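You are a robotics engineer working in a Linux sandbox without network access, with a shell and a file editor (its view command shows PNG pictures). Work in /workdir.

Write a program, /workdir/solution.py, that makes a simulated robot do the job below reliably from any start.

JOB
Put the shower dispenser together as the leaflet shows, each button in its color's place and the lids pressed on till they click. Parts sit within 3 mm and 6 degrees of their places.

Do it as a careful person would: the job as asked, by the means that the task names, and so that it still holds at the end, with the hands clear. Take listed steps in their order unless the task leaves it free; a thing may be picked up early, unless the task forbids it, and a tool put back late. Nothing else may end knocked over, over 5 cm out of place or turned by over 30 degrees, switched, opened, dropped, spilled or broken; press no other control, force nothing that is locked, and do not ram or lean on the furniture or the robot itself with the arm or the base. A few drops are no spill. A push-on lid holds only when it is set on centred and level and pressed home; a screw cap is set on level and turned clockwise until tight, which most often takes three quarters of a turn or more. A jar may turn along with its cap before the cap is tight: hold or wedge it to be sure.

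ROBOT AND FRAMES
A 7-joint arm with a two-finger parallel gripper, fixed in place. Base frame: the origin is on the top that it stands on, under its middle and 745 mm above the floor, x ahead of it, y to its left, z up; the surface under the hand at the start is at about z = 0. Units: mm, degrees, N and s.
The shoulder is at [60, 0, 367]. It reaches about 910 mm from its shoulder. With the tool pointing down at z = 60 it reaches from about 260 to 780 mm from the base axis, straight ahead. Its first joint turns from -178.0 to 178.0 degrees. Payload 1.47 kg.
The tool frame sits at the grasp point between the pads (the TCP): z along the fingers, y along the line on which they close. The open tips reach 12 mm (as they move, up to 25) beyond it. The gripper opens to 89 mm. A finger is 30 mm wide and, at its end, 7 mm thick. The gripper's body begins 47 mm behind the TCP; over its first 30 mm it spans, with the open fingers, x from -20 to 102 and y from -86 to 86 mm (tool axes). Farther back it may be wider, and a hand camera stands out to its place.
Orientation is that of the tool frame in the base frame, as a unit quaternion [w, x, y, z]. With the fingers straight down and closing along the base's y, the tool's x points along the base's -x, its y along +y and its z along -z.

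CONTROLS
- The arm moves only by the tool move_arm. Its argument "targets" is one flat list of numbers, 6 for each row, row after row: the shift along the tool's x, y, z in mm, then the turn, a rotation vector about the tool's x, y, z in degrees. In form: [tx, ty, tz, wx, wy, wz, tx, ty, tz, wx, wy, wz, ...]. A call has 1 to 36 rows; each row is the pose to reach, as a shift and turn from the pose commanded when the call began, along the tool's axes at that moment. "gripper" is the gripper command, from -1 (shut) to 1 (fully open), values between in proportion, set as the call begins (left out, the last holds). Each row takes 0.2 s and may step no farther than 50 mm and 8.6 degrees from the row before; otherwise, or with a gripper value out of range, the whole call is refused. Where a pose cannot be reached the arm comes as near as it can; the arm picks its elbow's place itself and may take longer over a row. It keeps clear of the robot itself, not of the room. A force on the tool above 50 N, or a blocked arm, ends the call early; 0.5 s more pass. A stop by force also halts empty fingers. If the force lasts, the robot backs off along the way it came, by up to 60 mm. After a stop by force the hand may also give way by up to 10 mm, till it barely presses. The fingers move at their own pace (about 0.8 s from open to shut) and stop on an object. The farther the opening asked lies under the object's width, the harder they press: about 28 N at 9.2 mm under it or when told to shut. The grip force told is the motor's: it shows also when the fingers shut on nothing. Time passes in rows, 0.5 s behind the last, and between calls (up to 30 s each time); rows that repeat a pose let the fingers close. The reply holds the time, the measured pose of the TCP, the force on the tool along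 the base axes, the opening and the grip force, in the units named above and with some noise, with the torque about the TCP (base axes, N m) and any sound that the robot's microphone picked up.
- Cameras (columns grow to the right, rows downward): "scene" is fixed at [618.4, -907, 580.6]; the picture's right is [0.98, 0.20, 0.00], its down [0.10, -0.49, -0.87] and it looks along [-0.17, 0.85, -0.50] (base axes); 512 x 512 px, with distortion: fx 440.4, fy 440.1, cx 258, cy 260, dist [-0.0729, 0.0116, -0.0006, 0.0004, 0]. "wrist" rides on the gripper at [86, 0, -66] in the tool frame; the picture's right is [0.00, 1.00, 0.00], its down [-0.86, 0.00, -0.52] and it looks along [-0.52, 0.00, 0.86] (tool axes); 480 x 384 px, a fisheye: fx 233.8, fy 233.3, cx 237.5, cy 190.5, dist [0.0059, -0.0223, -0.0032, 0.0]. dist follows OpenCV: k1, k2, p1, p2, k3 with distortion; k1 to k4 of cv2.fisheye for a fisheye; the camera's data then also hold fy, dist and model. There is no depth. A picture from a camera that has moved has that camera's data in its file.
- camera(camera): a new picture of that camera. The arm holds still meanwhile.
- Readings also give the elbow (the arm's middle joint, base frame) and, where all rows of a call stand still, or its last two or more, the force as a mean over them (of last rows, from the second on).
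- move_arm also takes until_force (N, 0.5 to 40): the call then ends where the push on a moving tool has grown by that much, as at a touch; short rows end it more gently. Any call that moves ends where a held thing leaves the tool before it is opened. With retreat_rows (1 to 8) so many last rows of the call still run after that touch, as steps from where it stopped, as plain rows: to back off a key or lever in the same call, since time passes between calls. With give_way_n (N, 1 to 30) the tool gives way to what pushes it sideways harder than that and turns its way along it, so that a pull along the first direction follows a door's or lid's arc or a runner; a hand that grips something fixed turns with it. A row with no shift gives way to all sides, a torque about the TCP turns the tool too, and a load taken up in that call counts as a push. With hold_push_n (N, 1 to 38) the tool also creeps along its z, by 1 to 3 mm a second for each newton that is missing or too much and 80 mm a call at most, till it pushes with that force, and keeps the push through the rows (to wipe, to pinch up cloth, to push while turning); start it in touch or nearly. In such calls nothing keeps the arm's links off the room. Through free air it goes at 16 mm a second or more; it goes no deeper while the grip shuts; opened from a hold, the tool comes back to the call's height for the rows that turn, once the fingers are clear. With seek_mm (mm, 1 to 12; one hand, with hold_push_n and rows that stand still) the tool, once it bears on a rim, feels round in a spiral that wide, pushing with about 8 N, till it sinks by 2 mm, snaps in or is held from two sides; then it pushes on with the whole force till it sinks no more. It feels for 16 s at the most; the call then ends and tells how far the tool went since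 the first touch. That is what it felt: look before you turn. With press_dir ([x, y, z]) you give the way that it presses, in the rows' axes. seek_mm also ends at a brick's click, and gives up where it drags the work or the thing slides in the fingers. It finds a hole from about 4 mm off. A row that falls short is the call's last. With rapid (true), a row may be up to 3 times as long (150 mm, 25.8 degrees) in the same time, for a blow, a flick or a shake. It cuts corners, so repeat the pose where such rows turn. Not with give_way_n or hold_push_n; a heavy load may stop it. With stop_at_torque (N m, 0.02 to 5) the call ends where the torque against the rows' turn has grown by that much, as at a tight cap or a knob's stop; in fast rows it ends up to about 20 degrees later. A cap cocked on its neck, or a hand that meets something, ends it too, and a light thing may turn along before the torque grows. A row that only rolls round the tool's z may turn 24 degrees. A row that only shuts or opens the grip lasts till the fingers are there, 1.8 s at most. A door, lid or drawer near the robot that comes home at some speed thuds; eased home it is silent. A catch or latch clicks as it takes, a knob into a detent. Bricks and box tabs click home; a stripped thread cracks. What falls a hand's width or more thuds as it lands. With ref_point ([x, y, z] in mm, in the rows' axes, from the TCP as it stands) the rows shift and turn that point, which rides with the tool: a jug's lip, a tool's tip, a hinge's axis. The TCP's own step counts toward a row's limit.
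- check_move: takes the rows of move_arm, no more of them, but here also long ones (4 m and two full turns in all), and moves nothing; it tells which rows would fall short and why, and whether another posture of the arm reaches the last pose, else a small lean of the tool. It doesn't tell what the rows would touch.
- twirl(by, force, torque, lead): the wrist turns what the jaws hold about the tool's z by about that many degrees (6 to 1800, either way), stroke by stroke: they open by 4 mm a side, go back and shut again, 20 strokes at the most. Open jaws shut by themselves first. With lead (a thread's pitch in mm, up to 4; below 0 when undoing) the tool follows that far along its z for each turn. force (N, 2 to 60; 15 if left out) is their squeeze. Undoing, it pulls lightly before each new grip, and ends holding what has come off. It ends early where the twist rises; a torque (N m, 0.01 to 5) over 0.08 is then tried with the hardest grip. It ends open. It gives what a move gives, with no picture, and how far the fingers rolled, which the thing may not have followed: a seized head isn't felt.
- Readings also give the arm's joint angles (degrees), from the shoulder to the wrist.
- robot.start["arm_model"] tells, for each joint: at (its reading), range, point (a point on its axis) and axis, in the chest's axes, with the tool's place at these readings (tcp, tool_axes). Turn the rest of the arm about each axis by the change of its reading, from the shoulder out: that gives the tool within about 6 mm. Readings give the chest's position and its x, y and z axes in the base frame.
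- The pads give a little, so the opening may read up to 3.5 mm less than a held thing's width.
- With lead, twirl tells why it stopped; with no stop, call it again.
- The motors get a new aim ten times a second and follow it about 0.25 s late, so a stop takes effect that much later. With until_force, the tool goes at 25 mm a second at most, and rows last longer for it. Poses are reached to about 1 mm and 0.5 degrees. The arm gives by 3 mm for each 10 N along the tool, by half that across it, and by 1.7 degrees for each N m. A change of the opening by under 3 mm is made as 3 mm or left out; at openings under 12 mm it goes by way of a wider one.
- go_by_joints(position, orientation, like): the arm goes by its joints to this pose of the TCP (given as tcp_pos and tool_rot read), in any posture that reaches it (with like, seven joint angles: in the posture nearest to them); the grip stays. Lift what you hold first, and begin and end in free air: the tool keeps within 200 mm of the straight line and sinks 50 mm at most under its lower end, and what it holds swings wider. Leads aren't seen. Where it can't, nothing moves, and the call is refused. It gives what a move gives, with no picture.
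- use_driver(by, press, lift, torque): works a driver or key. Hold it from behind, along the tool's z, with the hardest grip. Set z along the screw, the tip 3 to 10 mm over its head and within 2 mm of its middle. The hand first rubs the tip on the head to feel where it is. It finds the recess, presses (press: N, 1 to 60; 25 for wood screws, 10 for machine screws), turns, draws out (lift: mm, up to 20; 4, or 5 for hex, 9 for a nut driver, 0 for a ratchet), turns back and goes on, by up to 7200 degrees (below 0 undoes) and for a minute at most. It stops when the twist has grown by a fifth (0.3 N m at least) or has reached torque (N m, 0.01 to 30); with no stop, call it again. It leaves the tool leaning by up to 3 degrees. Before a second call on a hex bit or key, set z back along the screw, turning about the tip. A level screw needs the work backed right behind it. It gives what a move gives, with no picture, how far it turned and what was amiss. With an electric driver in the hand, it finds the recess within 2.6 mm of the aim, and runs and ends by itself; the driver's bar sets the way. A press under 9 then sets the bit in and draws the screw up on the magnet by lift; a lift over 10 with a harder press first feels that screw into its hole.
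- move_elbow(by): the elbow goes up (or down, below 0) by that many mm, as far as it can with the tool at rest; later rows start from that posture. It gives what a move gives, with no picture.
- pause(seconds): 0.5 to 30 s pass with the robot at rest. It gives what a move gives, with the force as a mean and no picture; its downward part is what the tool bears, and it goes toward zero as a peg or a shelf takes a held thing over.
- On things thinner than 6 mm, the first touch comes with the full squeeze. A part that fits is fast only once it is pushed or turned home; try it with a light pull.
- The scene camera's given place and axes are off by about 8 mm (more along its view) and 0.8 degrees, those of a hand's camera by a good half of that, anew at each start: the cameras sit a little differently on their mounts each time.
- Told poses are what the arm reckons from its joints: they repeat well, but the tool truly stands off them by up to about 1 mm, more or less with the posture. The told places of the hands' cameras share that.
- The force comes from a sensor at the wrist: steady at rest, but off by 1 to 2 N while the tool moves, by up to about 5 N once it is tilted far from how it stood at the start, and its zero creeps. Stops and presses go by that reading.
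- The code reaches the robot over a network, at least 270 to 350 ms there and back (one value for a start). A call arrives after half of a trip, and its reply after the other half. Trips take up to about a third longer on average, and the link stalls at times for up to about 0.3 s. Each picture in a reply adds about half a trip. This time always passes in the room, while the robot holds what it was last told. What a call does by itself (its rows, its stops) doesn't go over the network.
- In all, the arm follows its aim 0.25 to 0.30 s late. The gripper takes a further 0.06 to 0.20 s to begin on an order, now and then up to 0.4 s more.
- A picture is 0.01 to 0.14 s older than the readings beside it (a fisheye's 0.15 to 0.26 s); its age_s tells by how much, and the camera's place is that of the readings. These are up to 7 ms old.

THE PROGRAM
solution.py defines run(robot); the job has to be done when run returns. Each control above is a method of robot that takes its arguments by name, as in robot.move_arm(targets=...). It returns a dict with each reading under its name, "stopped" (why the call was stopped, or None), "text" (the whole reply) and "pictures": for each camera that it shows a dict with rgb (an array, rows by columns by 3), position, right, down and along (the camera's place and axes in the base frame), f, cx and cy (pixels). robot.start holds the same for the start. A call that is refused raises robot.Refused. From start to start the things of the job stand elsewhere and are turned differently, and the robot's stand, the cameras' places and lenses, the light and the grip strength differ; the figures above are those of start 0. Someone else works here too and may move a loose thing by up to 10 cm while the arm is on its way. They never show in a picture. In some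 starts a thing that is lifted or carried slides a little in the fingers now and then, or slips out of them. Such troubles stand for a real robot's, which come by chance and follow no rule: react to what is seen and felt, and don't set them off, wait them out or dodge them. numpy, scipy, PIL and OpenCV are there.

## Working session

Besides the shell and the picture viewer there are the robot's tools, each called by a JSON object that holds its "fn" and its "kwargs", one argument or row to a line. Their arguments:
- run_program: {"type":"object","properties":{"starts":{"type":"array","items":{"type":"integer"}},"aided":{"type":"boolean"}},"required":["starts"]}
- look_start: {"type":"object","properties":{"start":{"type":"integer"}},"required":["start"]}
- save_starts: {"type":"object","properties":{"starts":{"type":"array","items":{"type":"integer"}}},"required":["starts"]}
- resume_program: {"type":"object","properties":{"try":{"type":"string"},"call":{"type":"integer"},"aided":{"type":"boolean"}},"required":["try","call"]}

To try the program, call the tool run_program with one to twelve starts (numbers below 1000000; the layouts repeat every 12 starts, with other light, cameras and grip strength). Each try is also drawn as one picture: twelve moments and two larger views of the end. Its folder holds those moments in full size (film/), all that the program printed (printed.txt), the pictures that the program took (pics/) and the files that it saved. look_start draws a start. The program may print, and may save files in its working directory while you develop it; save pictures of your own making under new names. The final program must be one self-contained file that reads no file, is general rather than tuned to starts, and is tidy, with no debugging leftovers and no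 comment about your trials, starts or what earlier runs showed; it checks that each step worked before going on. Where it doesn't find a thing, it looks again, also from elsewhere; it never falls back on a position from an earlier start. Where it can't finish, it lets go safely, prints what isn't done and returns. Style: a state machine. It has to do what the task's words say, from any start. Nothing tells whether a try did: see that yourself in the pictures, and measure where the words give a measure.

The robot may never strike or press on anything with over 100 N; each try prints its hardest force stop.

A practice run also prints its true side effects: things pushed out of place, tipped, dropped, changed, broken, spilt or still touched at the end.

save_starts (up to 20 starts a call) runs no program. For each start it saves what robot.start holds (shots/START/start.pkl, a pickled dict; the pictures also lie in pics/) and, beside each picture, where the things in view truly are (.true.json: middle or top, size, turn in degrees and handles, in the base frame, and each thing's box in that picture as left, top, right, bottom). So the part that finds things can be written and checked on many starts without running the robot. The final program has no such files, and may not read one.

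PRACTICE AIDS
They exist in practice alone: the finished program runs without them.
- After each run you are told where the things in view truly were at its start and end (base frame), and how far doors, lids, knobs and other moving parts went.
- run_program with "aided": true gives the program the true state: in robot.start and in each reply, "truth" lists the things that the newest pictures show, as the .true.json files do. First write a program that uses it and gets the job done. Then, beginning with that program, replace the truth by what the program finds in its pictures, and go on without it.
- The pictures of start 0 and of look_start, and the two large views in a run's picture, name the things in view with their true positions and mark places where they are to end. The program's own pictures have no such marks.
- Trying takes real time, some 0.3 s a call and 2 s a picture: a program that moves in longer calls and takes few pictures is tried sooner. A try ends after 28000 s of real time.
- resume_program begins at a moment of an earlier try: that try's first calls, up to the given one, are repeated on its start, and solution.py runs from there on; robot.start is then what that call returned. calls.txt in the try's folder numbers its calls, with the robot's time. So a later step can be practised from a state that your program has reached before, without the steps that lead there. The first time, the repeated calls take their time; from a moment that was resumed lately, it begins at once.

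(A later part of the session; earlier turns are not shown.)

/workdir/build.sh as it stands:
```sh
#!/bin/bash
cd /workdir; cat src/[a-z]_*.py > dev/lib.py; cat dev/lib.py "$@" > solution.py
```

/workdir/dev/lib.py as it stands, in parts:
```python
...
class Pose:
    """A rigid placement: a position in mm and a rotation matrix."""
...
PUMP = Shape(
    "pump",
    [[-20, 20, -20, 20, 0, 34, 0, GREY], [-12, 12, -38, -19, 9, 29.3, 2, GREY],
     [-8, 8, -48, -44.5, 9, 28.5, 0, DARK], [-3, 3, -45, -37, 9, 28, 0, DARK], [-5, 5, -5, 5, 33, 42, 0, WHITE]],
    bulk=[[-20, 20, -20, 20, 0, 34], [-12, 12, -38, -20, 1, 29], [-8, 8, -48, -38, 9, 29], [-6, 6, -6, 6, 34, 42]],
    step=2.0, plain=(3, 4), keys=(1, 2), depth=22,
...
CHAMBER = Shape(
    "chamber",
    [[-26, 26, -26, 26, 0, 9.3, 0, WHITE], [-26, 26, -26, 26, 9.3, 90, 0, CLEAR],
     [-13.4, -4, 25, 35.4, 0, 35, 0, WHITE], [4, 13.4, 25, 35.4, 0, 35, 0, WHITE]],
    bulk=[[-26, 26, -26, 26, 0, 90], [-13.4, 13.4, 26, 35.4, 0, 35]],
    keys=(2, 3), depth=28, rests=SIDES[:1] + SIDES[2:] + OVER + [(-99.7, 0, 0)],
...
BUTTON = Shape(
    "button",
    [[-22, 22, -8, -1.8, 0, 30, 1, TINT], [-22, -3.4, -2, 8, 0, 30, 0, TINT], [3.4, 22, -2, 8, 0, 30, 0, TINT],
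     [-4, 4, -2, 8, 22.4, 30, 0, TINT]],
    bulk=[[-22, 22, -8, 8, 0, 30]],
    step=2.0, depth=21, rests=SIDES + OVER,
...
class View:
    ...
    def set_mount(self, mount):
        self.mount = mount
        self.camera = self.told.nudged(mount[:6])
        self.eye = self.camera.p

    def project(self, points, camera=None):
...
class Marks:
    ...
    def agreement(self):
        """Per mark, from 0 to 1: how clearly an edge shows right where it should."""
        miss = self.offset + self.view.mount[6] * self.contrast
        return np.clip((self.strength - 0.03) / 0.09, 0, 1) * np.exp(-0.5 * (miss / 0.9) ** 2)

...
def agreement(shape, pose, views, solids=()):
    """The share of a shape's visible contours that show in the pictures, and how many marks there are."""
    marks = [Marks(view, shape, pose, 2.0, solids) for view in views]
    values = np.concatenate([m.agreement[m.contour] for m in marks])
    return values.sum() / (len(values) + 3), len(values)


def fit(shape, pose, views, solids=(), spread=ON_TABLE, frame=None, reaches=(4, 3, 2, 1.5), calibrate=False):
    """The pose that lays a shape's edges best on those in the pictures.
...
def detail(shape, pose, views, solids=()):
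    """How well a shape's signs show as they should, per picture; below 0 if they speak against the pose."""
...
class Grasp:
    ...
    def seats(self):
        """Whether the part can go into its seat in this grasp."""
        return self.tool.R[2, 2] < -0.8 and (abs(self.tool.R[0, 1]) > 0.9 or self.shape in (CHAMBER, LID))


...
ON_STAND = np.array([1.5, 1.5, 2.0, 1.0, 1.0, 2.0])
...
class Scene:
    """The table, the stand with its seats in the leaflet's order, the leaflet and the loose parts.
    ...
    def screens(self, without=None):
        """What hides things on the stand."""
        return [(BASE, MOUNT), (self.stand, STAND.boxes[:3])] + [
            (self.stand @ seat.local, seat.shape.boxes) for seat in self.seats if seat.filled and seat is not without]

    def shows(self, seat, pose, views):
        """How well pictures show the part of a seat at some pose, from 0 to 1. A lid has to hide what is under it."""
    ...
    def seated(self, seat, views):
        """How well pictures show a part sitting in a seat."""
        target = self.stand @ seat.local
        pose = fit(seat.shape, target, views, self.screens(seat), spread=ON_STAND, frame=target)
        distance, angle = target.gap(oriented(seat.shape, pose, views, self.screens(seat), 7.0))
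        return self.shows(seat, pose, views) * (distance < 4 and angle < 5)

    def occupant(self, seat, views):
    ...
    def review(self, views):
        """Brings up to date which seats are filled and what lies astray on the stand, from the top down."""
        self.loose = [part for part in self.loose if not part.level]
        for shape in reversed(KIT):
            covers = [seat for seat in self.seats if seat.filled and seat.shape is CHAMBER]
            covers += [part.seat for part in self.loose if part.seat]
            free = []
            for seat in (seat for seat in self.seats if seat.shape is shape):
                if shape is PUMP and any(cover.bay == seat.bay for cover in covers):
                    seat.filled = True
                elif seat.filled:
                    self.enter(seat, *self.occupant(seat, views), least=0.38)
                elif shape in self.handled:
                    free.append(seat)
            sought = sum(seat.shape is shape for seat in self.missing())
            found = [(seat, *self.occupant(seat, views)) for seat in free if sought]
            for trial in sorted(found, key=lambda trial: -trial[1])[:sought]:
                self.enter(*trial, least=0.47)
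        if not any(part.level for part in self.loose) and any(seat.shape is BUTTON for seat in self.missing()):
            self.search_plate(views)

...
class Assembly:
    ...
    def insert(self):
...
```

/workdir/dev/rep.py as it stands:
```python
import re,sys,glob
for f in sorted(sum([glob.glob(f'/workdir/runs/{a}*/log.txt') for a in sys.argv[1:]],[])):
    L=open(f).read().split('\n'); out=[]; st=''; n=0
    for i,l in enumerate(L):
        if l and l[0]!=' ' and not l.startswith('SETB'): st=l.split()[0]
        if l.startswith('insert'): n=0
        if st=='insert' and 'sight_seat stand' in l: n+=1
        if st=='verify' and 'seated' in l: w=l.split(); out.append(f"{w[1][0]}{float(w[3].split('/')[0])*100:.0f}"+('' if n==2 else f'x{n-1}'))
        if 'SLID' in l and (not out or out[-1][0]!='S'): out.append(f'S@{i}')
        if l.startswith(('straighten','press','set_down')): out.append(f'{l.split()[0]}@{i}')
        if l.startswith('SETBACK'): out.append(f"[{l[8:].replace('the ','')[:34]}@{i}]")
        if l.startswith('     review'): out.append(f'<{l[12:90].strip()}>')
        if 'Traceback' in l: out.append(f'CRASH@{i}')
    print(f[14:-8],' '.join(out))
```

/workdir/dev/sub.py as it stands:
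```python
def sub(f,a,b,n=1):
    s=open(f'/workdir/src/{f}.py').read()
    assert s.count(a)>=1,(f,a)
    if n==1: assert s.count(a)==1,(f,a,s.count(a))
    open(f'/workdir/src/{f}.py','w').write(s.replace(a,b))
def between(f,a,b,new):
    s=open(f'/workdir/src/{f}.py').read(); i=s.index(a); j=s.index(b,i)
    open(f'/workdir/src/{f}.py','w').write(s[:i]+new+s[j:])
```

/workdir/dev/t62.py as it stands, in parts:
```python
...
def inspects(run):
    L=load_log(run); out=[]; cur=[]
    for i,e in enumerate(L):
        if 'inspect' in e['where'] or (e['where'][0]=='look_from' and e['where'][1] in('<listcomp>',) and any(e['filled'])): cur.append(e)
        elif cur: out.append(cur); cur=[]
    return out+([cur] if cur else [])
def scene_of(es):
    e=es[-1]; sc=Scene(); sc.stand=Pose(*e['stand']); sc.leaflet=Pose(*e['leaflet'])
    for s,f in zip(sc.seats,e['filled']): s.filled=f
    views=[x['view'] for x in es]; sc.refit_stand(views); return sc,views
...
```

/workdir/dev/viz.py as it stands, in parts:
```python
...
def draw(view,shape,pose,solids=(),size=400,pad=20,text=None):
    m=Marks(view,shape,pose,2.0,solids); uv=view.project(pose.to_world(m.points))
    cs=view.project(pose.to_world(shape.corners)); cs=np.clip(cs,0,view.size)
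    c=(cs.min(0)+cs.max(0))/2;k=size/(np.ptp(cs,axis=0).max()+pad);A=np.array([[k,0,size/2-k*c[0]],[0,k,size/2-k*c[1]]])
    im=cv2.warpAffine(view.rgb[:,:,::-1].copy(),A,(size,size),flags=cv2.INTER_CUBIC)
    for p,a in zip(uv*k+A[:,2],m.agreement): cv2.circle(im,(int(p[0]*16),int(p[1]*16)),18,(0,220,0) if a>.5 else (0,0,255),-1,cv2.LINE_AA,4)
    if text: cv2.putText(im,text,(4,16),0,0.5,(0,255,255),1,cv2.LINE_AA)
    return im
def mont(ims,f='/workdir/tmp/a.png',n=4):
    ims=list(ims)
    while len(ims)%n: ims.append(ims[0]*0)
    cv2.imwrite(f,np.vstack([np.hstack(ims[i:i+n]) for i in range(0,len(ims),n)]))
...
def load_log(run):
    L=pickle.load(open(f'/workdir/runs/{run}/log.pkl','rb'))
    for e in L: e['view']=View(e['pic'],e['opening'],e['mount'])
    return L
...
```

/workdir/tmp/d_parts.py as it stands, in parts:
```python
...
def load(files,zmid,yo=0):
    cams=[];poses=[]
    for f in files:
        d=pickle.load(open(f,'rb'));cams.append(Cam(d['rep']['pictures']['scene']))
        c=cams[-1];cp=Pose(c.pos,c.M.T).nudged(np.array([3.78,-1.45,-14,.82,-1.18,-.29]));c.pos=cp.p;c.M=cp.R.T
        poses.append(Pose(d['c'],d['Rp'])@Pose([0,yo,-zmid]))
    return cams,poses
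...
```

{"fn": "run_program", "kwargs": {
  "starts": [63,64,65,66,67,68]
}}

```text
start 63: the program ran to its end; ended at 1164 s after 676 calls; force stops 0; side effects: none; picture: runs/045_start63/film.png
truly, at the start (base frame, mm): dispenser stand middle [360.0, -45.0, 61.0], turned -57.0 degrees; pump middle [186.0, 195.0, 21.0], turned -111.0 degrees; orange button middle [139.0, 335.0, 15.0], turned -64.0 degrees; soap chamber middle [527.0, 114.0, 45.0], turned -17.0 degrees; pump middle [95.0, 280.0, 21.0], turned -104.0 degrees; purple button middle [459.0, 53.0, 15.0], turned -91.0 degrees; soap chamber middle [799.0, -299.0, 45.0], turned 128.0 degrees; pump middle [275.0, 134.0, 21.0], turned 24.0 degrees; green button middle [166.0, 367.0, 15.0], turned -51.0 degrees; soap chamber middle [588.0, -165.0, 45.0], turned 134.0 degrees; chamber lid middle [675.0, -227.0, 11.0], turned 44.0 degrees; chamber lid middle [465.0, -217.0, 11.0], turned 151.0 degrees; chamber lid middle [612.0, -471.0, 11.0], turned 149.0 degrees; leaflet middle [348.0, 412.0, 133.0], turned -45.0 degrees
truly, at the end (base frame, mm): dispenser stand middle [360.0, -45.0, 61.0], turned -57.0 degrees; pump middle [359.0, -47.0, 71.0], turned -57.0 degrees; orange button middle [289.0, 1.0, 72.0], turned -57.0 degrees; soap chamber middle [417.0, -102.0, 129.0], turned -57.0 degrees; pump middle [317.0, 19.0, 71.0], turned -57.0 degrees; purple button middle [331.0, -65.0, 72.0], turned -57.0 degrees; soap chamber middle [333.0, 29.0, 129.0], turned -57.0 degrees; pump middle [401.0, -112.0, 71.0], turned -57.0 degrees; green button middle [374.0, -130.0, 72.0], turned -57.0 degrees; soap chamber middle [375.0, -37.0, 129.0], turned -57.0 degrees; chamber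 lid middle [371.0, -39.0, 178.0], turned 123.0 degrees; chamber lid middle [413.0, -105.0, 178.0], turned 123.0 degrees; chamber lid middle [329.0, 27.0, 178.0], turned -57.0 degrees
Setback: the lid is not where it was seen.
The dispenser is put together.

start 64: the program ran to its end; ended at 1189 s after 693 calls; force stops 0; side effects: none; picture: runs/045_start64/film.png
truly, at the start (base frame, mm): dispenser stand middle [456.0, 61.0, 61.0], turned 45.0 degrees; pump middle [249.0, 5.0, 21.0], turned -67.0 degrees; orange button middle [138.0, 368.0, 15.0], turned -26.0 degrees; soap chamber middle [577.0, -32.0, 45.0], turned 75.0 degrees; pump middle [278.0, -88.0, 21.0], turned -40.0 degrees; purple button middle [242.0, 291.0, 15.0], turned 152.0 degrees; soap chamber middle [715.0, -128.0, 45.0], turned -66.0 degrees; pump middle [329.0, 146.0, 21.0], turned 73.0 degrees; green button middle [80.0, 421.0, 15.0], turned -80.0 degrees; soap chamber middle [477.0, -174.0, 45.0], turned -4.0 degrees; chamber lid middle [382.0, -309.0, 11.0], turned -37.0 degrees; chamber lid middle [470.0, -401.0, 11.0], turned -19.0 degrees; chamber lid middle [751.0, -267.0, 11.0], turned 30.0 degrees
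truly, at the end (base frame, mm): dispenser stand middle [456.0, 61.0, 61.0], turned 45.0 degrees; pump middle [458.0, 59.0, 71.0], turned 45.0 degrees; orange button middle [425.0, -19.0, 72.0], turned 45.0 degrees; soap chamber middle [500.0, 128.0, 129.0], turned 45.0 degrees; pump middle [402.0, 5.0, 71.0], turned 45.0 degrees; purple button middle [481.0, 35.0, 72.0], turned 45.0 degrees; soap chamber middle [445.0, 73.0, 129.0], turned 45.0 degrees; pump middle [513.0, 114.0, 71.0], turned 45.0 degrees; green button middle [536.0, 90.0, 72.0], turned 45.0 degrees; soap chamber middle [389.0, 18.0, 129.0], turned 45.0 degrees; chamber lid middle [503.0, 124.0, 178.0], turned 45.0 degrees; chamber lid middle [448.0, 69.0, 178.0], turned 135.0 degrees; chamber lid middle [393.0, 14.0, 178.0], turned -135.0 degrees; leaflet middle [335.0, 419.0, 133.0], turned -44.0 degrees
Setback: the pump is not where it was seen.
Setback: the button is not where it was seen.
Setback: the button is not where it was seen.
Setback: the button is not where it was seen.
Setback: the button is not where it was seen.
The dispenser is put together.

start 65: the program ran to its end; ended at 1429 s after 875 calls; force stops 0; side effects: none; picture: runs/045_start65/film.png
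truly, at the start (base frame, mm): dispenser stand middle [287.0, 301.0, 61.0], turned 88.0 degrees; pump middle [230.0, 106.0, 21.0], turned 7.0 degrees; orange button middle [130.0, 315.0, 15.0], turned 148.0 degrees; soap chamber middle [570.0, 506.0, 45.0], turned -50.0 degrees; pump middle [-184.0, 304.0, 21.0], turned 11.0 degrees; soap chamber middle [543.0, 362.0, 45.0], turned -61.0 degrees; pump middle [-95.0, 280.0, 21.0], turned 149.0 degrees; green button middle [165.0, 398.0, 15.0], turned -95.0 degrees; soap chamber middle [594.0, 221.0, 45.0], turned -142.0 degrees; chamber lid middle [452.0, 3.0, 11.0], turned -52.0 degrees; chamber lid middle [356.0, 55.0, 11.0], turned 171.0 degrees; chamber lid middle [419.0, 193.0, 11.0], turned -132.0 degrees
truly, at the end (base frame, mm): dispenser stand middle [287.0, 301.0, 61.0], turned 88.0 degrees; pump middle [293.0, 379.0, 71.0], turned 88.0 degrees; orange button middle [320.0, 221.0, 72.0], turned 88.0 degrees; soap chamber middle [271.0, 302.0, 129.0], turned 88.0 degrees; pump middle [286.0, 223.0, 71.0], turned 88.0 degrees; purple button middle [323.0, 300.0, 72.0], turned 88.0 degrees; soap chamber middle [274.0, 380.0, 129.0], turned 88.0 degrees; pump middle [289.0, 301.0, 71.0], turned 88.0 degrees; green button middle [326.0, 378.0, 72.0], turned 88.0 degrees; soap chamber middle [268.0, 224.0, 129.0], turned 88.0 degrees; chamber lid middle [279.0, 380.0, 178.0], turned 88.0 degrees; chamber lid middle [272.0, 223.0, 178.0], turned -92.0 degrees; chamber lid middle [276.0, 302.0, 178.0], turned -92.0 degrees
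Setback: the pump slipped out of the fingers.
Setback: the fingers did not close on the button.
Setback: the middle button stopped 14 mm short of its seat.
The dispenser is put together.

start 66: the program ran to its end; ended at 1139 s after 704 calls; force stops 0; side effects: none; picture: runs/045_start66/film.png
truly, at the start (base frame, mm): dispenser stand middle [346.0, -238.0, 61.0], turned 93.0 degrees; pump middle [186.0, -70.0, 21.0], turned -91.0 degrees; orange button middle [330.0, -7.0, 15.0], turned -133.0 degrees; soap chamber middle [398.0, -424.0, 45.0], turned -32.0 degrees; pump middle [268.0, 192.0, 21.0], turned -141.0 degrees; purple button middle [237.0, -286.0, 15.0], turned 129.0 degrees; soap chamber middle [226.0, -714.0, 45.0], turned 79.0 degrees; pump middle [249.0, 112.0, 21.0], turned -90.0 degrees; green button middle [391.0, 164.0, 15.0], turned -98.0 degrees; soap chamber middle [214.0, -602.0, 45.0], turned -135.0 degrees; chamber lid middle [124.0, -225.0, 11.0], turned 157.0 degrees; chamber lid middle [176.0, -479.0, 11.0], turned 84.0 degrees; chamber lid middle [171.0, -381.0, 11.0], turned 81.0 degrees; leaflet middle [545.0, -29.0, 133.0], turned -91.0 degrees
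truly, at the end (base frame, mm): dispenser stand middle [346.0, -238.0, 61.0], turned 93.0 degrees; pump middle [353.0, -316.0, 71.0], turned 93.0 degrees; orange button middle [386.0, -314.0, 72.0], turned 93.0 degrees; soap chamber middle [334.0, -318.0, 129.0], turned 93.0 degrees; pump middle [344.0, -161.0, 71.0], turned 93.0 degrees; purple button middle [382.0, -237.0, 72.0], turned 93.0 degrees; soap chamber middle [330.0, -240.0, 129.0], turned 93.0 degrees; pump middle [349.0, -238.0, 71.0], turned 93.0 degrees; green button middle [377.0, -159.0, 72.0], turned 93.0 degrees; soap chamber middle [325.0, -162.0, 129.0], turned 93.0 degrees; chamber lid middle [335.0, -239.0, 178.0], turned -177.0 degrees; chamber lid middle [330.0, -161.0, 178.0], turned -87.0 degrees; chamber lid middle [339.0, -317.0, 178.0], turned 3.0 degrees; leaflet middle [545.0, -29.0, 133.0], turned -91.0 degrees
Setback: the arm cannot get down to the pump this way.
The dispenser is put together.

start 67: the program ran to its end; ended at 1159 s after 699 calls; force stops 0; side effects: none; picture: runs/045_start67/film.png
truly, at the start (base frame, mm): dispenser stand middle [199.0, 452.0, 61.0], turned -96.0 degrees; pump middle [213.0, 616.0, 21.0], turned -87.0 degrees; orange button middle [334.0, 759.0, 15.0], turned -49.0 degrees; soap chamber middle [279.0, 242.0, 45.0], turned 90.0 degrees; pump middle [316.0, 687.0, 21.0], turned -93.0 degrees; purple button middle [368.0, 420.0, 15.0], turned -9.0 degrees; soap chamber middle [429.0, 272.0, 45.0], turned 101.0 degrees; pump middle [350.0, 531.0, 21.0], turned -179.0 degrees; green button middle [328.0, 606.0, 15.0], turned -22.0 degrees; soap chamber middle [472.0, 59.0, 45.0], turned -47.0 degrees; chamber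 lid middle [383.0, 169.0, 11.0], turned -162.0 degrees; chamber lid middle [175.0, 130.0, 11.0], turned -22.0 degrees; chamber lid middle [361.0, 58.0, 11.0], turned -98.0 degrees
truly, at the end (base frame, mm): dispenser stand middle [199.0, 452.0, 61.0], turned -96.0 degrees; pump middle [205.0, 530.0, 71.0], turned -96.0 degrees; orange button middle [172.0, 534.0, 72.0], turned -96.0 degrees; soap chamber middle [223.0, 529.0, 129.0], turned -96.0 degrees; pump middle [190.0, 375.0, 71.0], turned -96.0 degrees; purple button middle [164.0, 456.0, 72.0], turned -96.0 degrees; soap chamber middle [208.0, 373.0, 129.0], turned -96.0 degrees; pump middle [197.0, 452.0, 71.0], turned -96.0 degrees; green button middle [156.0, 378.0, 72.0], turned -96.0 degrees; soap chamber middle [216.0, 451.0, 129.0], turned -96.0 degrees; chamber lid middle [219.0, 529.0, 178.0], turned -6.0 degrees; chamber lid middle [211.0, 451.0, 178.0], turned -5.0 degrees; chamber lid middle [203.0, 373.0, 178.0], turned 174.0 degrees
Setback: the lid is not where it was seen.
The dispenser is put together.

start 68: the program ran to its end; ended at 1441 s after 578 calls; force stops 0; side effects: none; picture: runs/045_start68/film.png
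truly, at the start (base frame, mm): dispenser stand middle [226.0, -195.0, 61.0], turned -87.0 degrees; pump middle [355.0, 52.0, 21.0], turned 33.0 degrees; orange button middle [367.0, -48.0, 15.0], turned -141.0 degrees; soap chamber middle [464.0, -504.0, 45.0], turned -111.0 degrees; pump middle [363.0, -163.0, 21.0], turned 177.0 degrees; purple button middle [193.0, 189.0, 15.0], turned -12.0 degrees; soap chamber middle [375.0, -311.0, 45.0], turned -172.0 degrees; pump middle [379.0, 249.0, 21.0], turned 176.0 degrees; green button middle [244.0, 97.0, 15.0], turned 58.0 degrees; soap chamber middle [359.0, -404.0, 45.0], turned -137.0 degrees; chamber lid middle [184.0, -434.0, 11.0], turned 134.0 degrees; chamber lid middle [219.0, -693.0, 11.0], turned -39.0 degrees; chamber lid middle [149.0, -588.0, 11.0], turned -171.0 degrees
truly, at the end (base frame, mm): dispenser stand middle [226.0, -195.0, 61.0], turned -87.0 degrees; pump middle [225.0, -195.0, 71.0], turned -87.0 degrees; orange button middle [186.0, -119.0, 72.0], turned -87.0 degrees; soap chamber middle [464.0, -504.0, 45.0], turned -111.0 degrees; pump middle [229.0, -273.0, 71.0], turned -87.0 degrees; purple button middle [192.0, -197.0, 73.0], turned -87.0 degrees; soap chamber middle [248.0, -272.0, 129.0], turned -87.0 degrees; pump middle [220.0, -117.0, 71.0], turned -87.0 degrees; green button middle [195.0, -274.0, 72.0], turned -87.0 degrees; soap chamber middle [359.0, -404.0, 45.0], turned -137.0 degrees; chamber lid middle [184.0, -434.0, 11.0], turned 134.0 degrees; chamber lid middle [219.0, -693.0, 11.0], turned -39.0 degrees; chamber lid middle [149.0, -588.0, 11.0], turned -171.0 degrees; leaflet middle [525.0, 70.0, 133.0], turned -89.0 degrees
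Setback: the button is not where it was seen.
Setback: the right chamber does not show in its place.
Setback: no pump was found within reach.
Setback: no pump was found within reach.
Setback: no pump was found within reach.
Not done: middle pump, left chamber, middle chamber, left lid, middle lid, right lid.
```

```bash
cd /workdir && OMP_NUM_THREADS=1 python3 dev/rep.py 045 | cut -c1-420
```

```text
045_start63 p81 p80 set_down@174 p77 <xxx......... []> b90 b95 b83x4 <xxxxxx...... []> c83 c73 c83 <xxxxxxxxx... []> [lid is not where it was seen@728] <xxxxxxxxx... []> l90 l88 set_down@902 l90 <xxxxxxxxxxxx []>
045_start64 p71 [pump is not where it was seen@109] <..x......... []> p74x3 p76 <xxx......... []> b71 b94 [button is not where it was seen@427] [button is not where it was seen@449] [button is not where it was seen@472] [button is not where it was seen@499] b86 <xxxxxx...... []> c84 c73 c74 <xxxxxxxxx... []> l85 set_down@876 l90 l87 <xxxxxxxxxxxx []>
045_start65 [pump slipped out of fingers@78] <............ []> set_down@131 p75 p81 p88 <xxx......... []> b95 [fingers did not close on button@405] <xxx..x...... []> b95 S@553 [middle button stopped 14 mm short @655] set_down@671 <xxxx.x...... []> b95x3 <xxxxxx...... []> c82 c67 c70 <xxxxxxxxx... []> l67x2 l70 l83x2 <xxxxxxxxxxxx []>
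045_start66 [arm cannot get down to pump this w@55] set_down@78 p68x4 p71x3 p71x4 <xxx......... []> b86 b95 b90 <xxxxxx...... []> c82 c74 c76 <xxxxxxxxx... []> l77 l82 l85 <xxxxxxxxxxxx []>
045_start67 p77 p64x4 set_down@205 p79 <xxx......... []> b77x4 b92 b91 <xxxxxx...... []> c88 c81 c84 <xxxxxxxxx... []> [lid is not where it was seen@752] l88 set_down@865 l78 l89 <xxxxxxxxxxxx []>
045_start68 p66 p49 p66 <xxx......... []> b81 b93 [button is not where it was seen@381] b75 <xxxxxx...... []> c78 [right chamber does not show in its@532] <x.xxxx..x... []> <x.xxxx..x... []> [no pump was found within reach@623] <x.xxxx..x... []> [no pump was found within reach@696] <x.xxxx..x... []> [no pump was found within reach@771] <x.xxxx..x... []>
```

```bash
cd /workdir && grep -n "seated\|SETBACK\|review\|verify\|^inspect\|look .*\(verify\|inspect\)" runs/045_start68/log.txt | cut -c1-150 | sed -n 1,110p | grep -v "^.*inspect t=" | awk 'NR<=200' | tail -78
```

```text
295:   #211 look 44 ['verify', 'run']
296:     seated button agree 0.81/85 at [ 186.8 -118.5   57.1] rot [1.3 0.2] yaw -87.1
358:verify t=471 button right button
359:   #256 look 52 ['verify', 'run']
360:     seated button agree 0.93/85 at [ 197.2 -273.5   57.2] rot [2.  0.1] yaw -86.9
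382:SETBACK the button is not where it was seen
453:verify t=576 button middle button
454:   #320 look 67 ['verify', 'run']
455:     seated button agree 0.75/57 at [ 191.6 -196.2   56. ] rot [ 1.1 -0.1] yaw -86.8
458:   #322 look 68 ['look_from', 'inspect']
460:   #324 look 69 ['look_from', 'inspect']
463:   #327 look 70 ['look_from', 'inspect']
465:     seated button agree 0.84/208 at [ 187.3 -118.3   58.2] rot [ 2.2 -0. ] yaw -87.6
466:     seated button agree 0.80/200 at [ 191.7 -196.1   56.4] rot [ 2.1 -0.2] yaw -87.4
467:     seated button agree 0.86/182 at [ 196.1 -273.9   58. ] rot [ 1.8 -0.4] yaw -86.5
468:     seated pump agree 0.49/313 at [ 234.4 -115.4   51.5] rot [-0.3  0.5] yaw -87.0
469:     seated pump agree 0.45/284 at [ 237.8 -194.9   53.2] rot [ 0.5 -0.2] yaw -86.8
470:     seated pump agree 0.68/236 at [ 243.3 -272.    50.5] rot [-0.3 -0.3] yaw -86.5
471:     review xxxxxx...... []
530:verify t=665 chamber right chamber
531:   #370 look 78 ['verify', 'run']
532:     seated chamber agree 0.78/92 at [ 243.7 -271.9   84.4] rot [-0.2 -0.1] yaw -87.1
533:SETBACK the right chamber does not show in its place
547:   #380 look 82 ['look_from', 'inspect']
549:   #382 look 83 ['look_from', 'inspect']
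552:   #385 look 84 ['look_from', 'inspect']
555:     seated chamber agree 0.24/468 at [ 236.8 -114.8   84.9] rot [-0.4  0.8] yaw -88.4
556:     seated chamber agree 0.20/447 at [ 240.  -194.1   84.1] rot [ 0.1 -0.6] yaw -89.5
557:     seated chamber agree 0.69/442 at [ 243.9 -271.7   84.1] rot [-0. -0.] yaw -87.6
558:     seated button agree 0.83/223 at [ 187.3 -117.4   57. ] rot [1.7 0.2] yaw -87.4
559:     seated button agree 0.87/200 at [ 192.3 -195.7   56.8] rot [0.3 0.1] yaw -87.2
560:     seated button agree 0.90/214 at [ 196.1 -273.7   57.2] rot [ 1.7 -0.2] yaw -87.0
561:     seated pump agree 0.62/249 at [ 234.3 -114.8   50.9] rot [-0.5  0.8] yaw -86.7
562:     seated pump agree 0.34/214 at [ 239.3 -193.2   50.2] rot [-0.3 -0. ] yaw -87.0
563:     review x.xxxx..x... []
585:   #402 look 89 ['look_from', 'inspect']
587:   #404 look 90 ['look_from', 'inspect']
590:   #407 look 91 ['look_from', 'inspect']
593:     seated chamber agree 0.64/440 at [ 244.1 -271.4   84.4] rot [0.1 0.1] yaw -87.6
594:     seated button agree 0.82/221 at [ 187.4 -117.8   57.6] rot [1.8 0.1] yaw -87.3
595:     seated button agree 0.84/200 at [ 192.4 -195.8   57.2] rot [0.2 0.1] yaw -87.4
596:     seated button agree 0.88/214 at [ 196.4 -273.7   57.6] rot [ 1.8 -0.3] yaw -87.1
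597:     seated pump agree 0.61/248 at [ 234.5 -114.7   51. ] rot [-0.3  0.6] yaw -87.0
598:     seated pump agree 0.33/213 at [ 239.5 -193.2   50.4] rot [-0.2 -0.2] yaw -86.8
599:     review x.xxxx..x... []
624:SETBACK no pump was found within reach
645:   #440 look 101 ['look_from', 'inspect']
647:   #442 look 102 ['look_from', 'inspect']
650:   #445 look 103 ['look_from', 'inspect']
653:     seated chamber agree 0.69/440 at [ 244.  -271.9   84.1] rot [-0. -0.] yaw -87.7
654:     seated button agree 0.86/220 at [ 187.7 -117.5   56.8] rot [2.2 0.1] yaw -87.2
655:     seated button agree 0.87/200 at [ 192.4 -196.    56.4] rot [0.2 0.1] yaw -87.4
656:     seated button agree 0.89/214 at [ 196.4 -274.1   57.1] rot [ 1.7 -0.2] yaw -86.8
657:     seated pump agree 0.59/248 at [ 234.5 -114.9   50.6] rot [-0.6  0.7] yaw -87.0
658:     seated pump agree 0.35/216 at [ 239.5 -193.3   50.1] rot [-0.3  0.1] yaw -86.8
659:     review x.xxxx..x... []
697:SETBACK no pump was found within reach
720:   #491 look 117 ['look_from', 'inspect']
722:   #493 look 118 ['look_from', 'inspect']
725:   #496 look 119 ['look_from', 'inspect']
728:     seated chamber agree 0.67/439 at [ 244.1 -271.7   84.3] rot [0.1 0.1] yaw -87.4
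729:     seated button agree 0.84/222 at [ 187.4 -117.8   57.3] rot [1.8 0.1] yaw -87.3
730:     seated button agree 0.84/200 at [ 192.3 -195.7   56.8] rot [0.2 0. ] yaw -87.3
731:     seated button agree 0.89/214 at [ 196.3 -274.    57.2] rot [ 1.5 -0.1] yaw -86.9
732:     seated pump agree 0.59/248 at [ 234.6 -114.6   50.5] rot [-0.4  0.6] yaw -87.1
733:     seated pump agree 0.40/211 at [ 239.6 -193.2   49.9] rot [-0.1 -0. ] yaw -86.9
734:     review x.xxxx..x... []
772:SETBACK no pump was found within reach
797:   #546 look 131 ['look_from', 'inspect']
799:   #548 look 132 ['look_from', 'inspect']
802:   #551 look 133 ['look_from', 'inspect']
805:     seated chamber agree 0.65/440 at [ 244.  -271.7   84.4] rot [0.1 0.1] yaw -87.5
806:     seated button agree 0.86/221 at [ 187.5 -117.7   57.1] rot [2.1 0.2] yaw -87.3
807:     seated button agree 0.85/200 at [ 192.3 -195.9   56.8] rot [0.3 0.1] yaw -87.5
808:     seated button agree 0.90/214 at [ 196.2 -274.1   57.2] rot [ 1.5 -0.3] yaw -86.9
809:     seated pump agree 0.61/247 at [ 234.5 -114.4   50.4] rot [-0.6  0.6] yaw -86.9
810:     seated pump agree 0.38/217 at [ 239.3 -193.4   50.4] rot [-0.3  0.1] yaw -87.0
811:     review x.xxxx..x... []
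```

```bash
cd /workdir/dev && cat > t70.py <<'E'
from viz import *
L=load_log('045_start68')
ims=[]
for k in (68,69,70,82,83,84):
    e=L[k]; v=e['view']; st=Pose(*e['stand'])
    sc=Scene(); sc.stand=st
    for s,f in zip(sc.seats,e['filled']): s.filled=f
    if k>80: sc.seats[8].filled=True
    seat=sc.seats[1]; p=st@seat.local
    ims.append(draw(v,PUMP,p,sc.screens(seat),size=400,pad=50,text=str(e['n'])))
e=L[78]; st=Pose(*e['stand']); ims.append(draw(e['view'],CHAMBER,st@sc.seats[8].local,size=400,text='verify'))
ims.append(cv2.resize(L[83]['view'].rgb[:,:,::-1],(400,400)))
mont(ims,n=4)
E
OMP_NUM_THREADS=1 python3 t70.py
```

```text
(no output)
```

View /workdir/tmp/a.png

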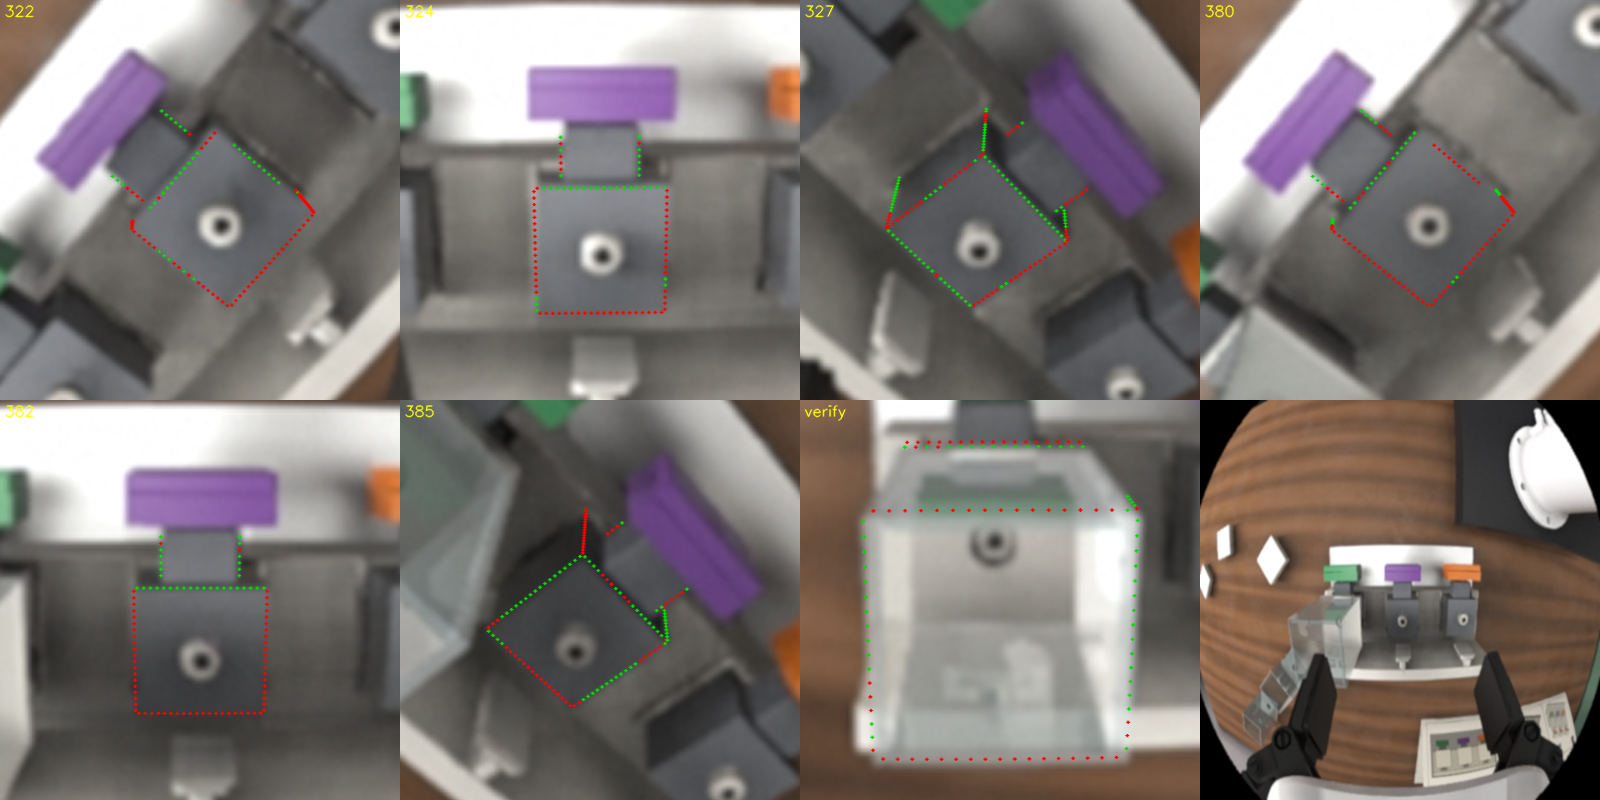

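```bash
cd /workdir/dev && cat t62.py | head -40; ls ../runs | grep -E "^0(2[5-9]|3|4)" | tr '\n' ' ' | cut -c1-1500
```

```text
from viz import *
import sys
def inspects(run):
    L=load_log(run); out=[]; cur=[]
    for i,e in enumerate(L):
        if 'inspect' in e['where'] or (e['where'][0]=='look_from' and e['where'][1] in('<listcomp>',) and any(e['filled'])): cur.append(e)
        elif cur: out.append(cur); cur=[]
    return out+([cur] if cur else [])
def scene_of(es):
    e=es[-1]; sc=Scene(); sc.stand=Pose(*e['stand']); sc.leaflet=Pose(*e['leaflet'])
    for s,f in zip(sc.seats,e['filled']): s.filled=f
    views=[x['view'] for x in es]; sc.refit_stand(views); return sc,views
if __name__=='__main__':
  for run in sys.argv[1:]:
    for es in inspects(run):
        sc,views=scene_of(es); step=sc.step()
        if step is None: continue
        t=time.time(); r=[]
        for s in sc.seats:
            if s.shape is step and not s.filled:
                r.append(f'{sc.seated(s,views):.2f}/{sc.find_stray(s,views)[0]:.2f}')
        print(run,es[-1]['n'],''.join('x' if s.filled else '.' for s in sc.seats),step.name,r,f'{time.time()-t:.0f}s',flush=True)
025_start12 025_start14 025_start15 025_start17 025_start18 025_start19 026_start12 026_start13 026_start16 026_start20 026_start21 026_start22 027_start23 027_start28 027_start29 027_start30 027_start33 027_start34 028_start0 029_start23 029_start25 029_start26 029_start27 029_start35 029_start46 030_start23 030_start26 030_start35 030_start37 030_start46 030_start47 031_start37 032_start36 032_start37 032_start39 032_start40 032_start41 032_start42 033_start39 034_start43 034_start44 034_start45 034_start48 034_start49 034_start50 035_start0 035_start10 035_start4 035_start5 035_start8 035_start9 036_start0 037_start0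 038_start0 039_start51 039_start52 039_start53 039_start54 039_start55 039_start56 040_start55 041_start55 042_start55 043_start55 044_start57 044_start58 044_start59 044_start60 044_start61 044_start62 045_start63 045_start64 045_start65 045_start66 045_start67 045_start68 
```

```bash
cd /workdir && ./build.sh && cd dev && cat > t72.py <<'E'
from t62 import *
import os,pickle
out=[]
runs=[r for r in sorted(os.listdir('../runs')) if r[:3] in ('030','032','034','039','044','045')]
def ev(sc,views,seat):
    target=sc.stand@seat.local
    pose=fit(PUMP,target,views,sc.screens(seat),spread=ON_STAND,frame=target)
    return agreement(PUMP,pose,views,sc.screens(seat))[0], detail(PUMP,pose,views,sc.screens(seat))
for run in runs[int(sys.argv[1])::2]:
    try: L=load_log(run)
    except Exception as e: continue
    for es in inspects(run):
        try: sc,views=scene_of(es)
        except Exception: continue
        if run=='045_start68': sc.seats[1].filled=True
        for s in sc.seats[:3]:
            if not sc.seats[6+s.bay].filled: out.append((run,es[-1]['n'],'insp',s.bay,s.filled,*ev(sc,views,s)))
    for e in L:
        if e['where'][0]=='verify' and e['seat']<3:
            sc=Scene(); sc.stand=Pose(*e['stand'])
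            for s,f in zip(sc.seats,e['filled']): s.filled=f
            for s in sc.seats[:3]:
                if not s.filled: out.append((run,e['n'],'ver',s.bay,s is sc.seats[e['seat']],*ev(sc,[e['view']],s)))
    cal=[e for e in L if 'calibrate' in e['where'] or (e['where'][0]=='look_from' and e['where'][1]=='<listcomp>' and not any(e['filled']))][:3]
    st=[e for e in L if e['where'][0]=='pick']
    if cal and st:
        sc=Scene(); sc.stand=Pose(*st[0]['stand']); views=[e['view'] for e in cal]
        for v in views: v.set_mount(st[0]['mount'])
        for s in sc.seats[:3]: out.append((run,0,'insp',s.bay,False,*ev(sc,views,s)))
pickle.dump(out,open(f'/workdir/tmp/t72_{sys.argv[1]}.pkl','wb'))
E
export OMP_NUM_THREADS=1; (python3 t72.py 0 & python3 t72.py 1; wait) 2>&1 | tail; python3 - <<'E'
import pickle,numpy as np
np.set_printoptions(precision=2,suppress=True,linewidth=160)
D=sum((pickle.load(open(f'/workdir/tmp/t72_{k}.pkl','rb')) for k in (0,1)),[])
for kind in ('insp','ver'):
    for f in (True,False):
        a=np.array([d[5:] for d in D if d[2]==kind and d[4]==f])
        print(kind,f,len(a),'share',np.percentile(a[:,0],[0,2,10,50,90,98,100]),'detail',np.percentile(a[:,1],[0,2,10,50,90,98,100]))
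print([(d[0],d[1],d[3],round(d[5],2),round(d[6],2)) for d in D if d[4] and (d[5]<.5 or d[6]<.3)][:30])
print([(d[0],d[1],d[2],d[3],round(d[5],2),round(d[6],2)) for d in D if not d[4] and (d[5]>.42 or d[6]>0)][:30])
E
```

```text
insp True 298 share [0.21 0.35 0.62 0.74 0.8  0.84 0.87] detail [-2.   -0.91  1.34  2.    2.    2.    2.  ]
insp False 127 share [0.17 0.19 0.21 0.26 0.32 0.35 0.4 ] detail [-2.   -2.   -1.9  -1.33 -0.79 -0.44 -0.32]
ver True 108 share [0.49 0.54 0.63 0.74 0.81 0.87 0.88] detail [1.22 2.   2.   2.   2.   2.   2.  ]
ver False 108 share [0.05 0.07 0.09 0.19 0.32 0.42 0.45] detail [-2.   -2.   -2.   -1.14  0.    0.65  1.53]
[('032_start39', 387, 1, np.float64(0.47), np.float32(2.0)), ('034_start49', 379, 1, np.float64(0.23), np.float32(-0.9)), ('039_start55', 223, 1, np.float64(0.34), np.float32(-2.0)), ('039_start55', 258, 1, np.float64(0.36), np.float32(-2.0)), ('039_start55', 293, 1, np.float64(0.33), np.float32(-2.0)), ('045_start65', 497, 1, np.float64(0.61), np.float32(-1.8)), ('030_start37', 717, 1, np.float64(0.29), np.float32(-0.98)), ('045_start68', 327, 0, np.float64(0.49), np.float32(1.67)), ('045_start68', 327, 1, np.float64(0.45), np.float32(2.0)), ('045_start68', 385, 1, np.float64(0.36), np.float32(1.8)), ('045_start68', 385, 2, np.float64(0.21), np.float32(-1.84)), ('045_start68', 407, 1, np.float64(0.33), np.float32(2.0)), ('045_start68', 445, 1, np.float64(0.35), np.float32(2.0)), ('045_start68', 496, 1, np.float64(0.4), np.float32(1.89)), ('045_start68', 551, 1, np.float64(0.38), np.float32(2.0)), ('045_start68', 116, 1, np.float64(0.49), np.float32(2.0))]
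[('032_start41', 135, 'ver', 0, np.float64(0.08), np.float32(0.44)), ('034_start45', 96, 'ver', 1, np.float64(0.16), np.float32(1.53)), ('039_start53', 151, 'ver', 0, np.float64(0.14), np.float32(0.99)), ('044_start59', 107, 'ver', 2, np.float64(0.12), np.float32(0.27)), ('045_start63', 62, 'ver', 1, np.float64(0.08), np.float32(0.69)), ('045_start67', 124, 'ver', 2, np.float64(0.38), np.float32(0.15)), ('030_start47', 120, 'ver', 2, np.float64(0.13), np.float32(0.01)), ('032_start40', 99, 'ver', 0, np.float64(0.45), np.float32(-2.0)), ('039_start52', 68, 'ver', 1, np.float64(0.23), np.float32(0.3)), ('039_start52', 108, 'ver', 0, np.float64(0.43), np.float32(-2.0)), ('044_start58', 132, 'ver', 0, np.float64(0.42), np.float32(-1.62)), ('045_start66', 188, 'ver', 2, np.float64(0.19), np.float32(0.26))]
```

```bash
cd /workdir && python3 - <<'E'
import sys; sys.path.insert(0,'dev')
from sub import *
sub('j_scene', """        return self.shows(seat, pose, views) * (distance < 4 and angle < 5)
""", """        spigot = 0.08 * detail(PUMP, pose, views, self.screens(seat)) if seat.shape is PUMP else 0
        return (self.shows(seat, pose, views) + spigot) * (distance < 4 and angle < 5)
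""")
sub('j_scene', "if seat.filled and seat.shape is CHAMBER]\n            covers +=", "if seat.filled and seat.shape in (BUTTON, CHAMBER)]\n            covers +=")
E
awk '/t=40[0-9]/{f=1} f' runs/045_start64/log.txt | grep -v "go_by\|move_arm" | cut -c1-330 | sed -n 1,62p
```

```text
(no output)
```

```bash
cd /workdir && n=$(grep -n "SETBACK the button" runs/045_start64/log.txt | head -1 | cut -d: -f1); sed -n "$((n-12)),$((n+110))p" runs/045_start64/log.txt | grep -v "go_by\|move_arm\|^choose\|^recover\|^survey\|^find_parts\|state" | cut -c1-250 | head -70
```

```text
     seated button agree 0.94/85 at [424.7 -18.8  56.1] rot [1.  0.1] yaw 44.9
examine t=488 button left button
   #293 look 65 ['look_from', 'examine']
   #295 look 66 ['look_from', 'examine']
SETBACK the button is not where it was seen
   #297 look 67 ['recover', 'run']
   #303 look 68 ['look_from', 'overview']
     parts [('lid', 754, -266, 30), ('chamber', 715, -128, -66), ('chamber', 577, -32, 75), ('lid', 471, -401, 71), ('lid', 382, -310, 53), ('chamber', 478, -175, -4), ('button', 9, 556, 105, [1.0, 0.0, -0.0])] missing 0
examine t=518 button left button
   #307 look 69 ['look_from', 'examine']
   #309 look 70 ['look_from', 'examine']
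SETBACK the button is not where it was seen
   #311 look 71 ['recover', 'run']
   #314 look 72 ['look_from', 'overview']
   #316 look 73 ['look_from', 'overview']
     parts [('lid', 754, -266, 30), ('chamber', 715, -128, -66), ('chamber', 577, -32, 75), ('lid', 471, -401, 71), ('lid', 382, -310, 53), ('chamber', 478, -175, -4), ('button', -265, 314, -134)] missing 0
examine t=552 button left button
   #324 look 74 ['look_from', 'examine']
SETBACK the button is not where it was seen
   #326 look 75 ['recover', 'run']
   #335 look 76 ['look_from', 'overview']
   #337 look 77 ['look_from', 'overview']
     parts [('lid', 754, -266, 30), ('chamber', 715, -128, -66), ('chamber', 577, -32, 75), ('lid', 471, -401, 71), ('lid', 382, -310, 53), ('chamber', 478, -175, -4), ('button', 72, 650, -136)] missing 0
examine t=608 button left button
   #340 look 78 ['look_from', 'examine']
   #344 look 79 ['look_from', 'examine']
SETBACK the button is not where it was seen
   #346 look 80 ['recover', 'run']
   #349 look 81 ['look_from', 'overview']
     parts [('lid', 754, -266, 30), ('chamber', 715, -128, -66), ('chamber', 577, -32, 75), ('lid', 471, -401, 71), ('lid', 382, -310, 53), ('chamber', 478, -175, -4), ('button', 80, 420, -80)] missing 0
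examine t=641 button left button
   #352 look 82 ['look_from', 'examine']
   #354 look 83 ['look_from', 'examine']
pick t=670 button right button
   #360 look 84 ['pick', 'run']
     locate button agree 0.94/85 at [ 80.  420.4   0.4] rot [-0.  0.] yaw -79.9
   #363 look 85 ['pick', 'run']
     locate button agree 0.75/85 at [ 80.1 420.7   0.6] rot [ 0. -0.] yaw -79.7
carry t=683 button right button
   #368 look 86 ['carry', 'run']
     trial button agree 0.89/41 at [ 80.3 421.4 119.8] rot [-0.2  0.2] yaw -79.5
     held  [-0.1 -0.1 32.2] [ 0.3  0.2 -0. ]
```

```bash
cd /workdir && grep -n "     parts" runs/045_start64/log.txt | head -3 | cut -c1-420; cd dev; cat > t70.py <<'E'
from viz import *
L=load_log('045_start64')
ims=[]
for k in (65,68,69,73,74,77,78,81):
    e=L[k]; v=e['view']; im=v.rgb[:,:,::-1].copy()
    for p,c in (((9,556,0),(0,0,255)),((-265,314,0),(0,255,255)),((72,650,0),(255,0,0)),((80,421,0),(255,255,255))):
        u=v.project(np.array([p],float))[0]; cv2.circle(im,(int(u[0]),int(u[1])),14,c,1)
    cv2.putText(im,str(e['n']),(4,16),0,0.5,(0,255,255),1); ims.append(im)
mont(ims,n=4)
E
OMP_NUM_THREADS=1 python3 t70.py
```

```text
36:     parts [('lid', 754, -266, 30), ('chamber', 715, -128, -66), ('chamber', 577, -32, 75), ('lid', 471, -401, 71), ('lid', 382, -310, 53), ('chamber', 478, -175, -4), ('button', -321, 237, -135), ('pump', 279, -88, -41), ('pump', 248, 4, -67), ('pump', 329, 145, 73), ('button', 242, 292, 152), ('button', 137, 368, -26)] missing 0
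131:     parts [('lid', 754, -266, 30), ('chamber', 715, -128, -66), ('chamber', 577, -32, 75), ('lid', 471, -401, 71), ('lid', 382, -310, 53), ('chamber', 478, -175, -4), ('button', -321, 237, -135), ('button', 242, 292, 152), ('button', 137, 368, -26), ('pump', 267, 91, -67), ('pump', 279, -87, -40)] missing 0
135:     parts [('lid', 754, -266, 30), ('chamber', 715, -128, -66), ('chamber', 577, -32, 75), ('lid', 471, -401, 71), ('lid', 382, -310, 53), ('chamber', 478, -175, -4), ('button', -321, 237, -135), ('button', 242, 292, 152), ('button', 137, 368, -26), ('pump', 267, 91, -67), ('pump', 279, -87, -40)] missing 0
```

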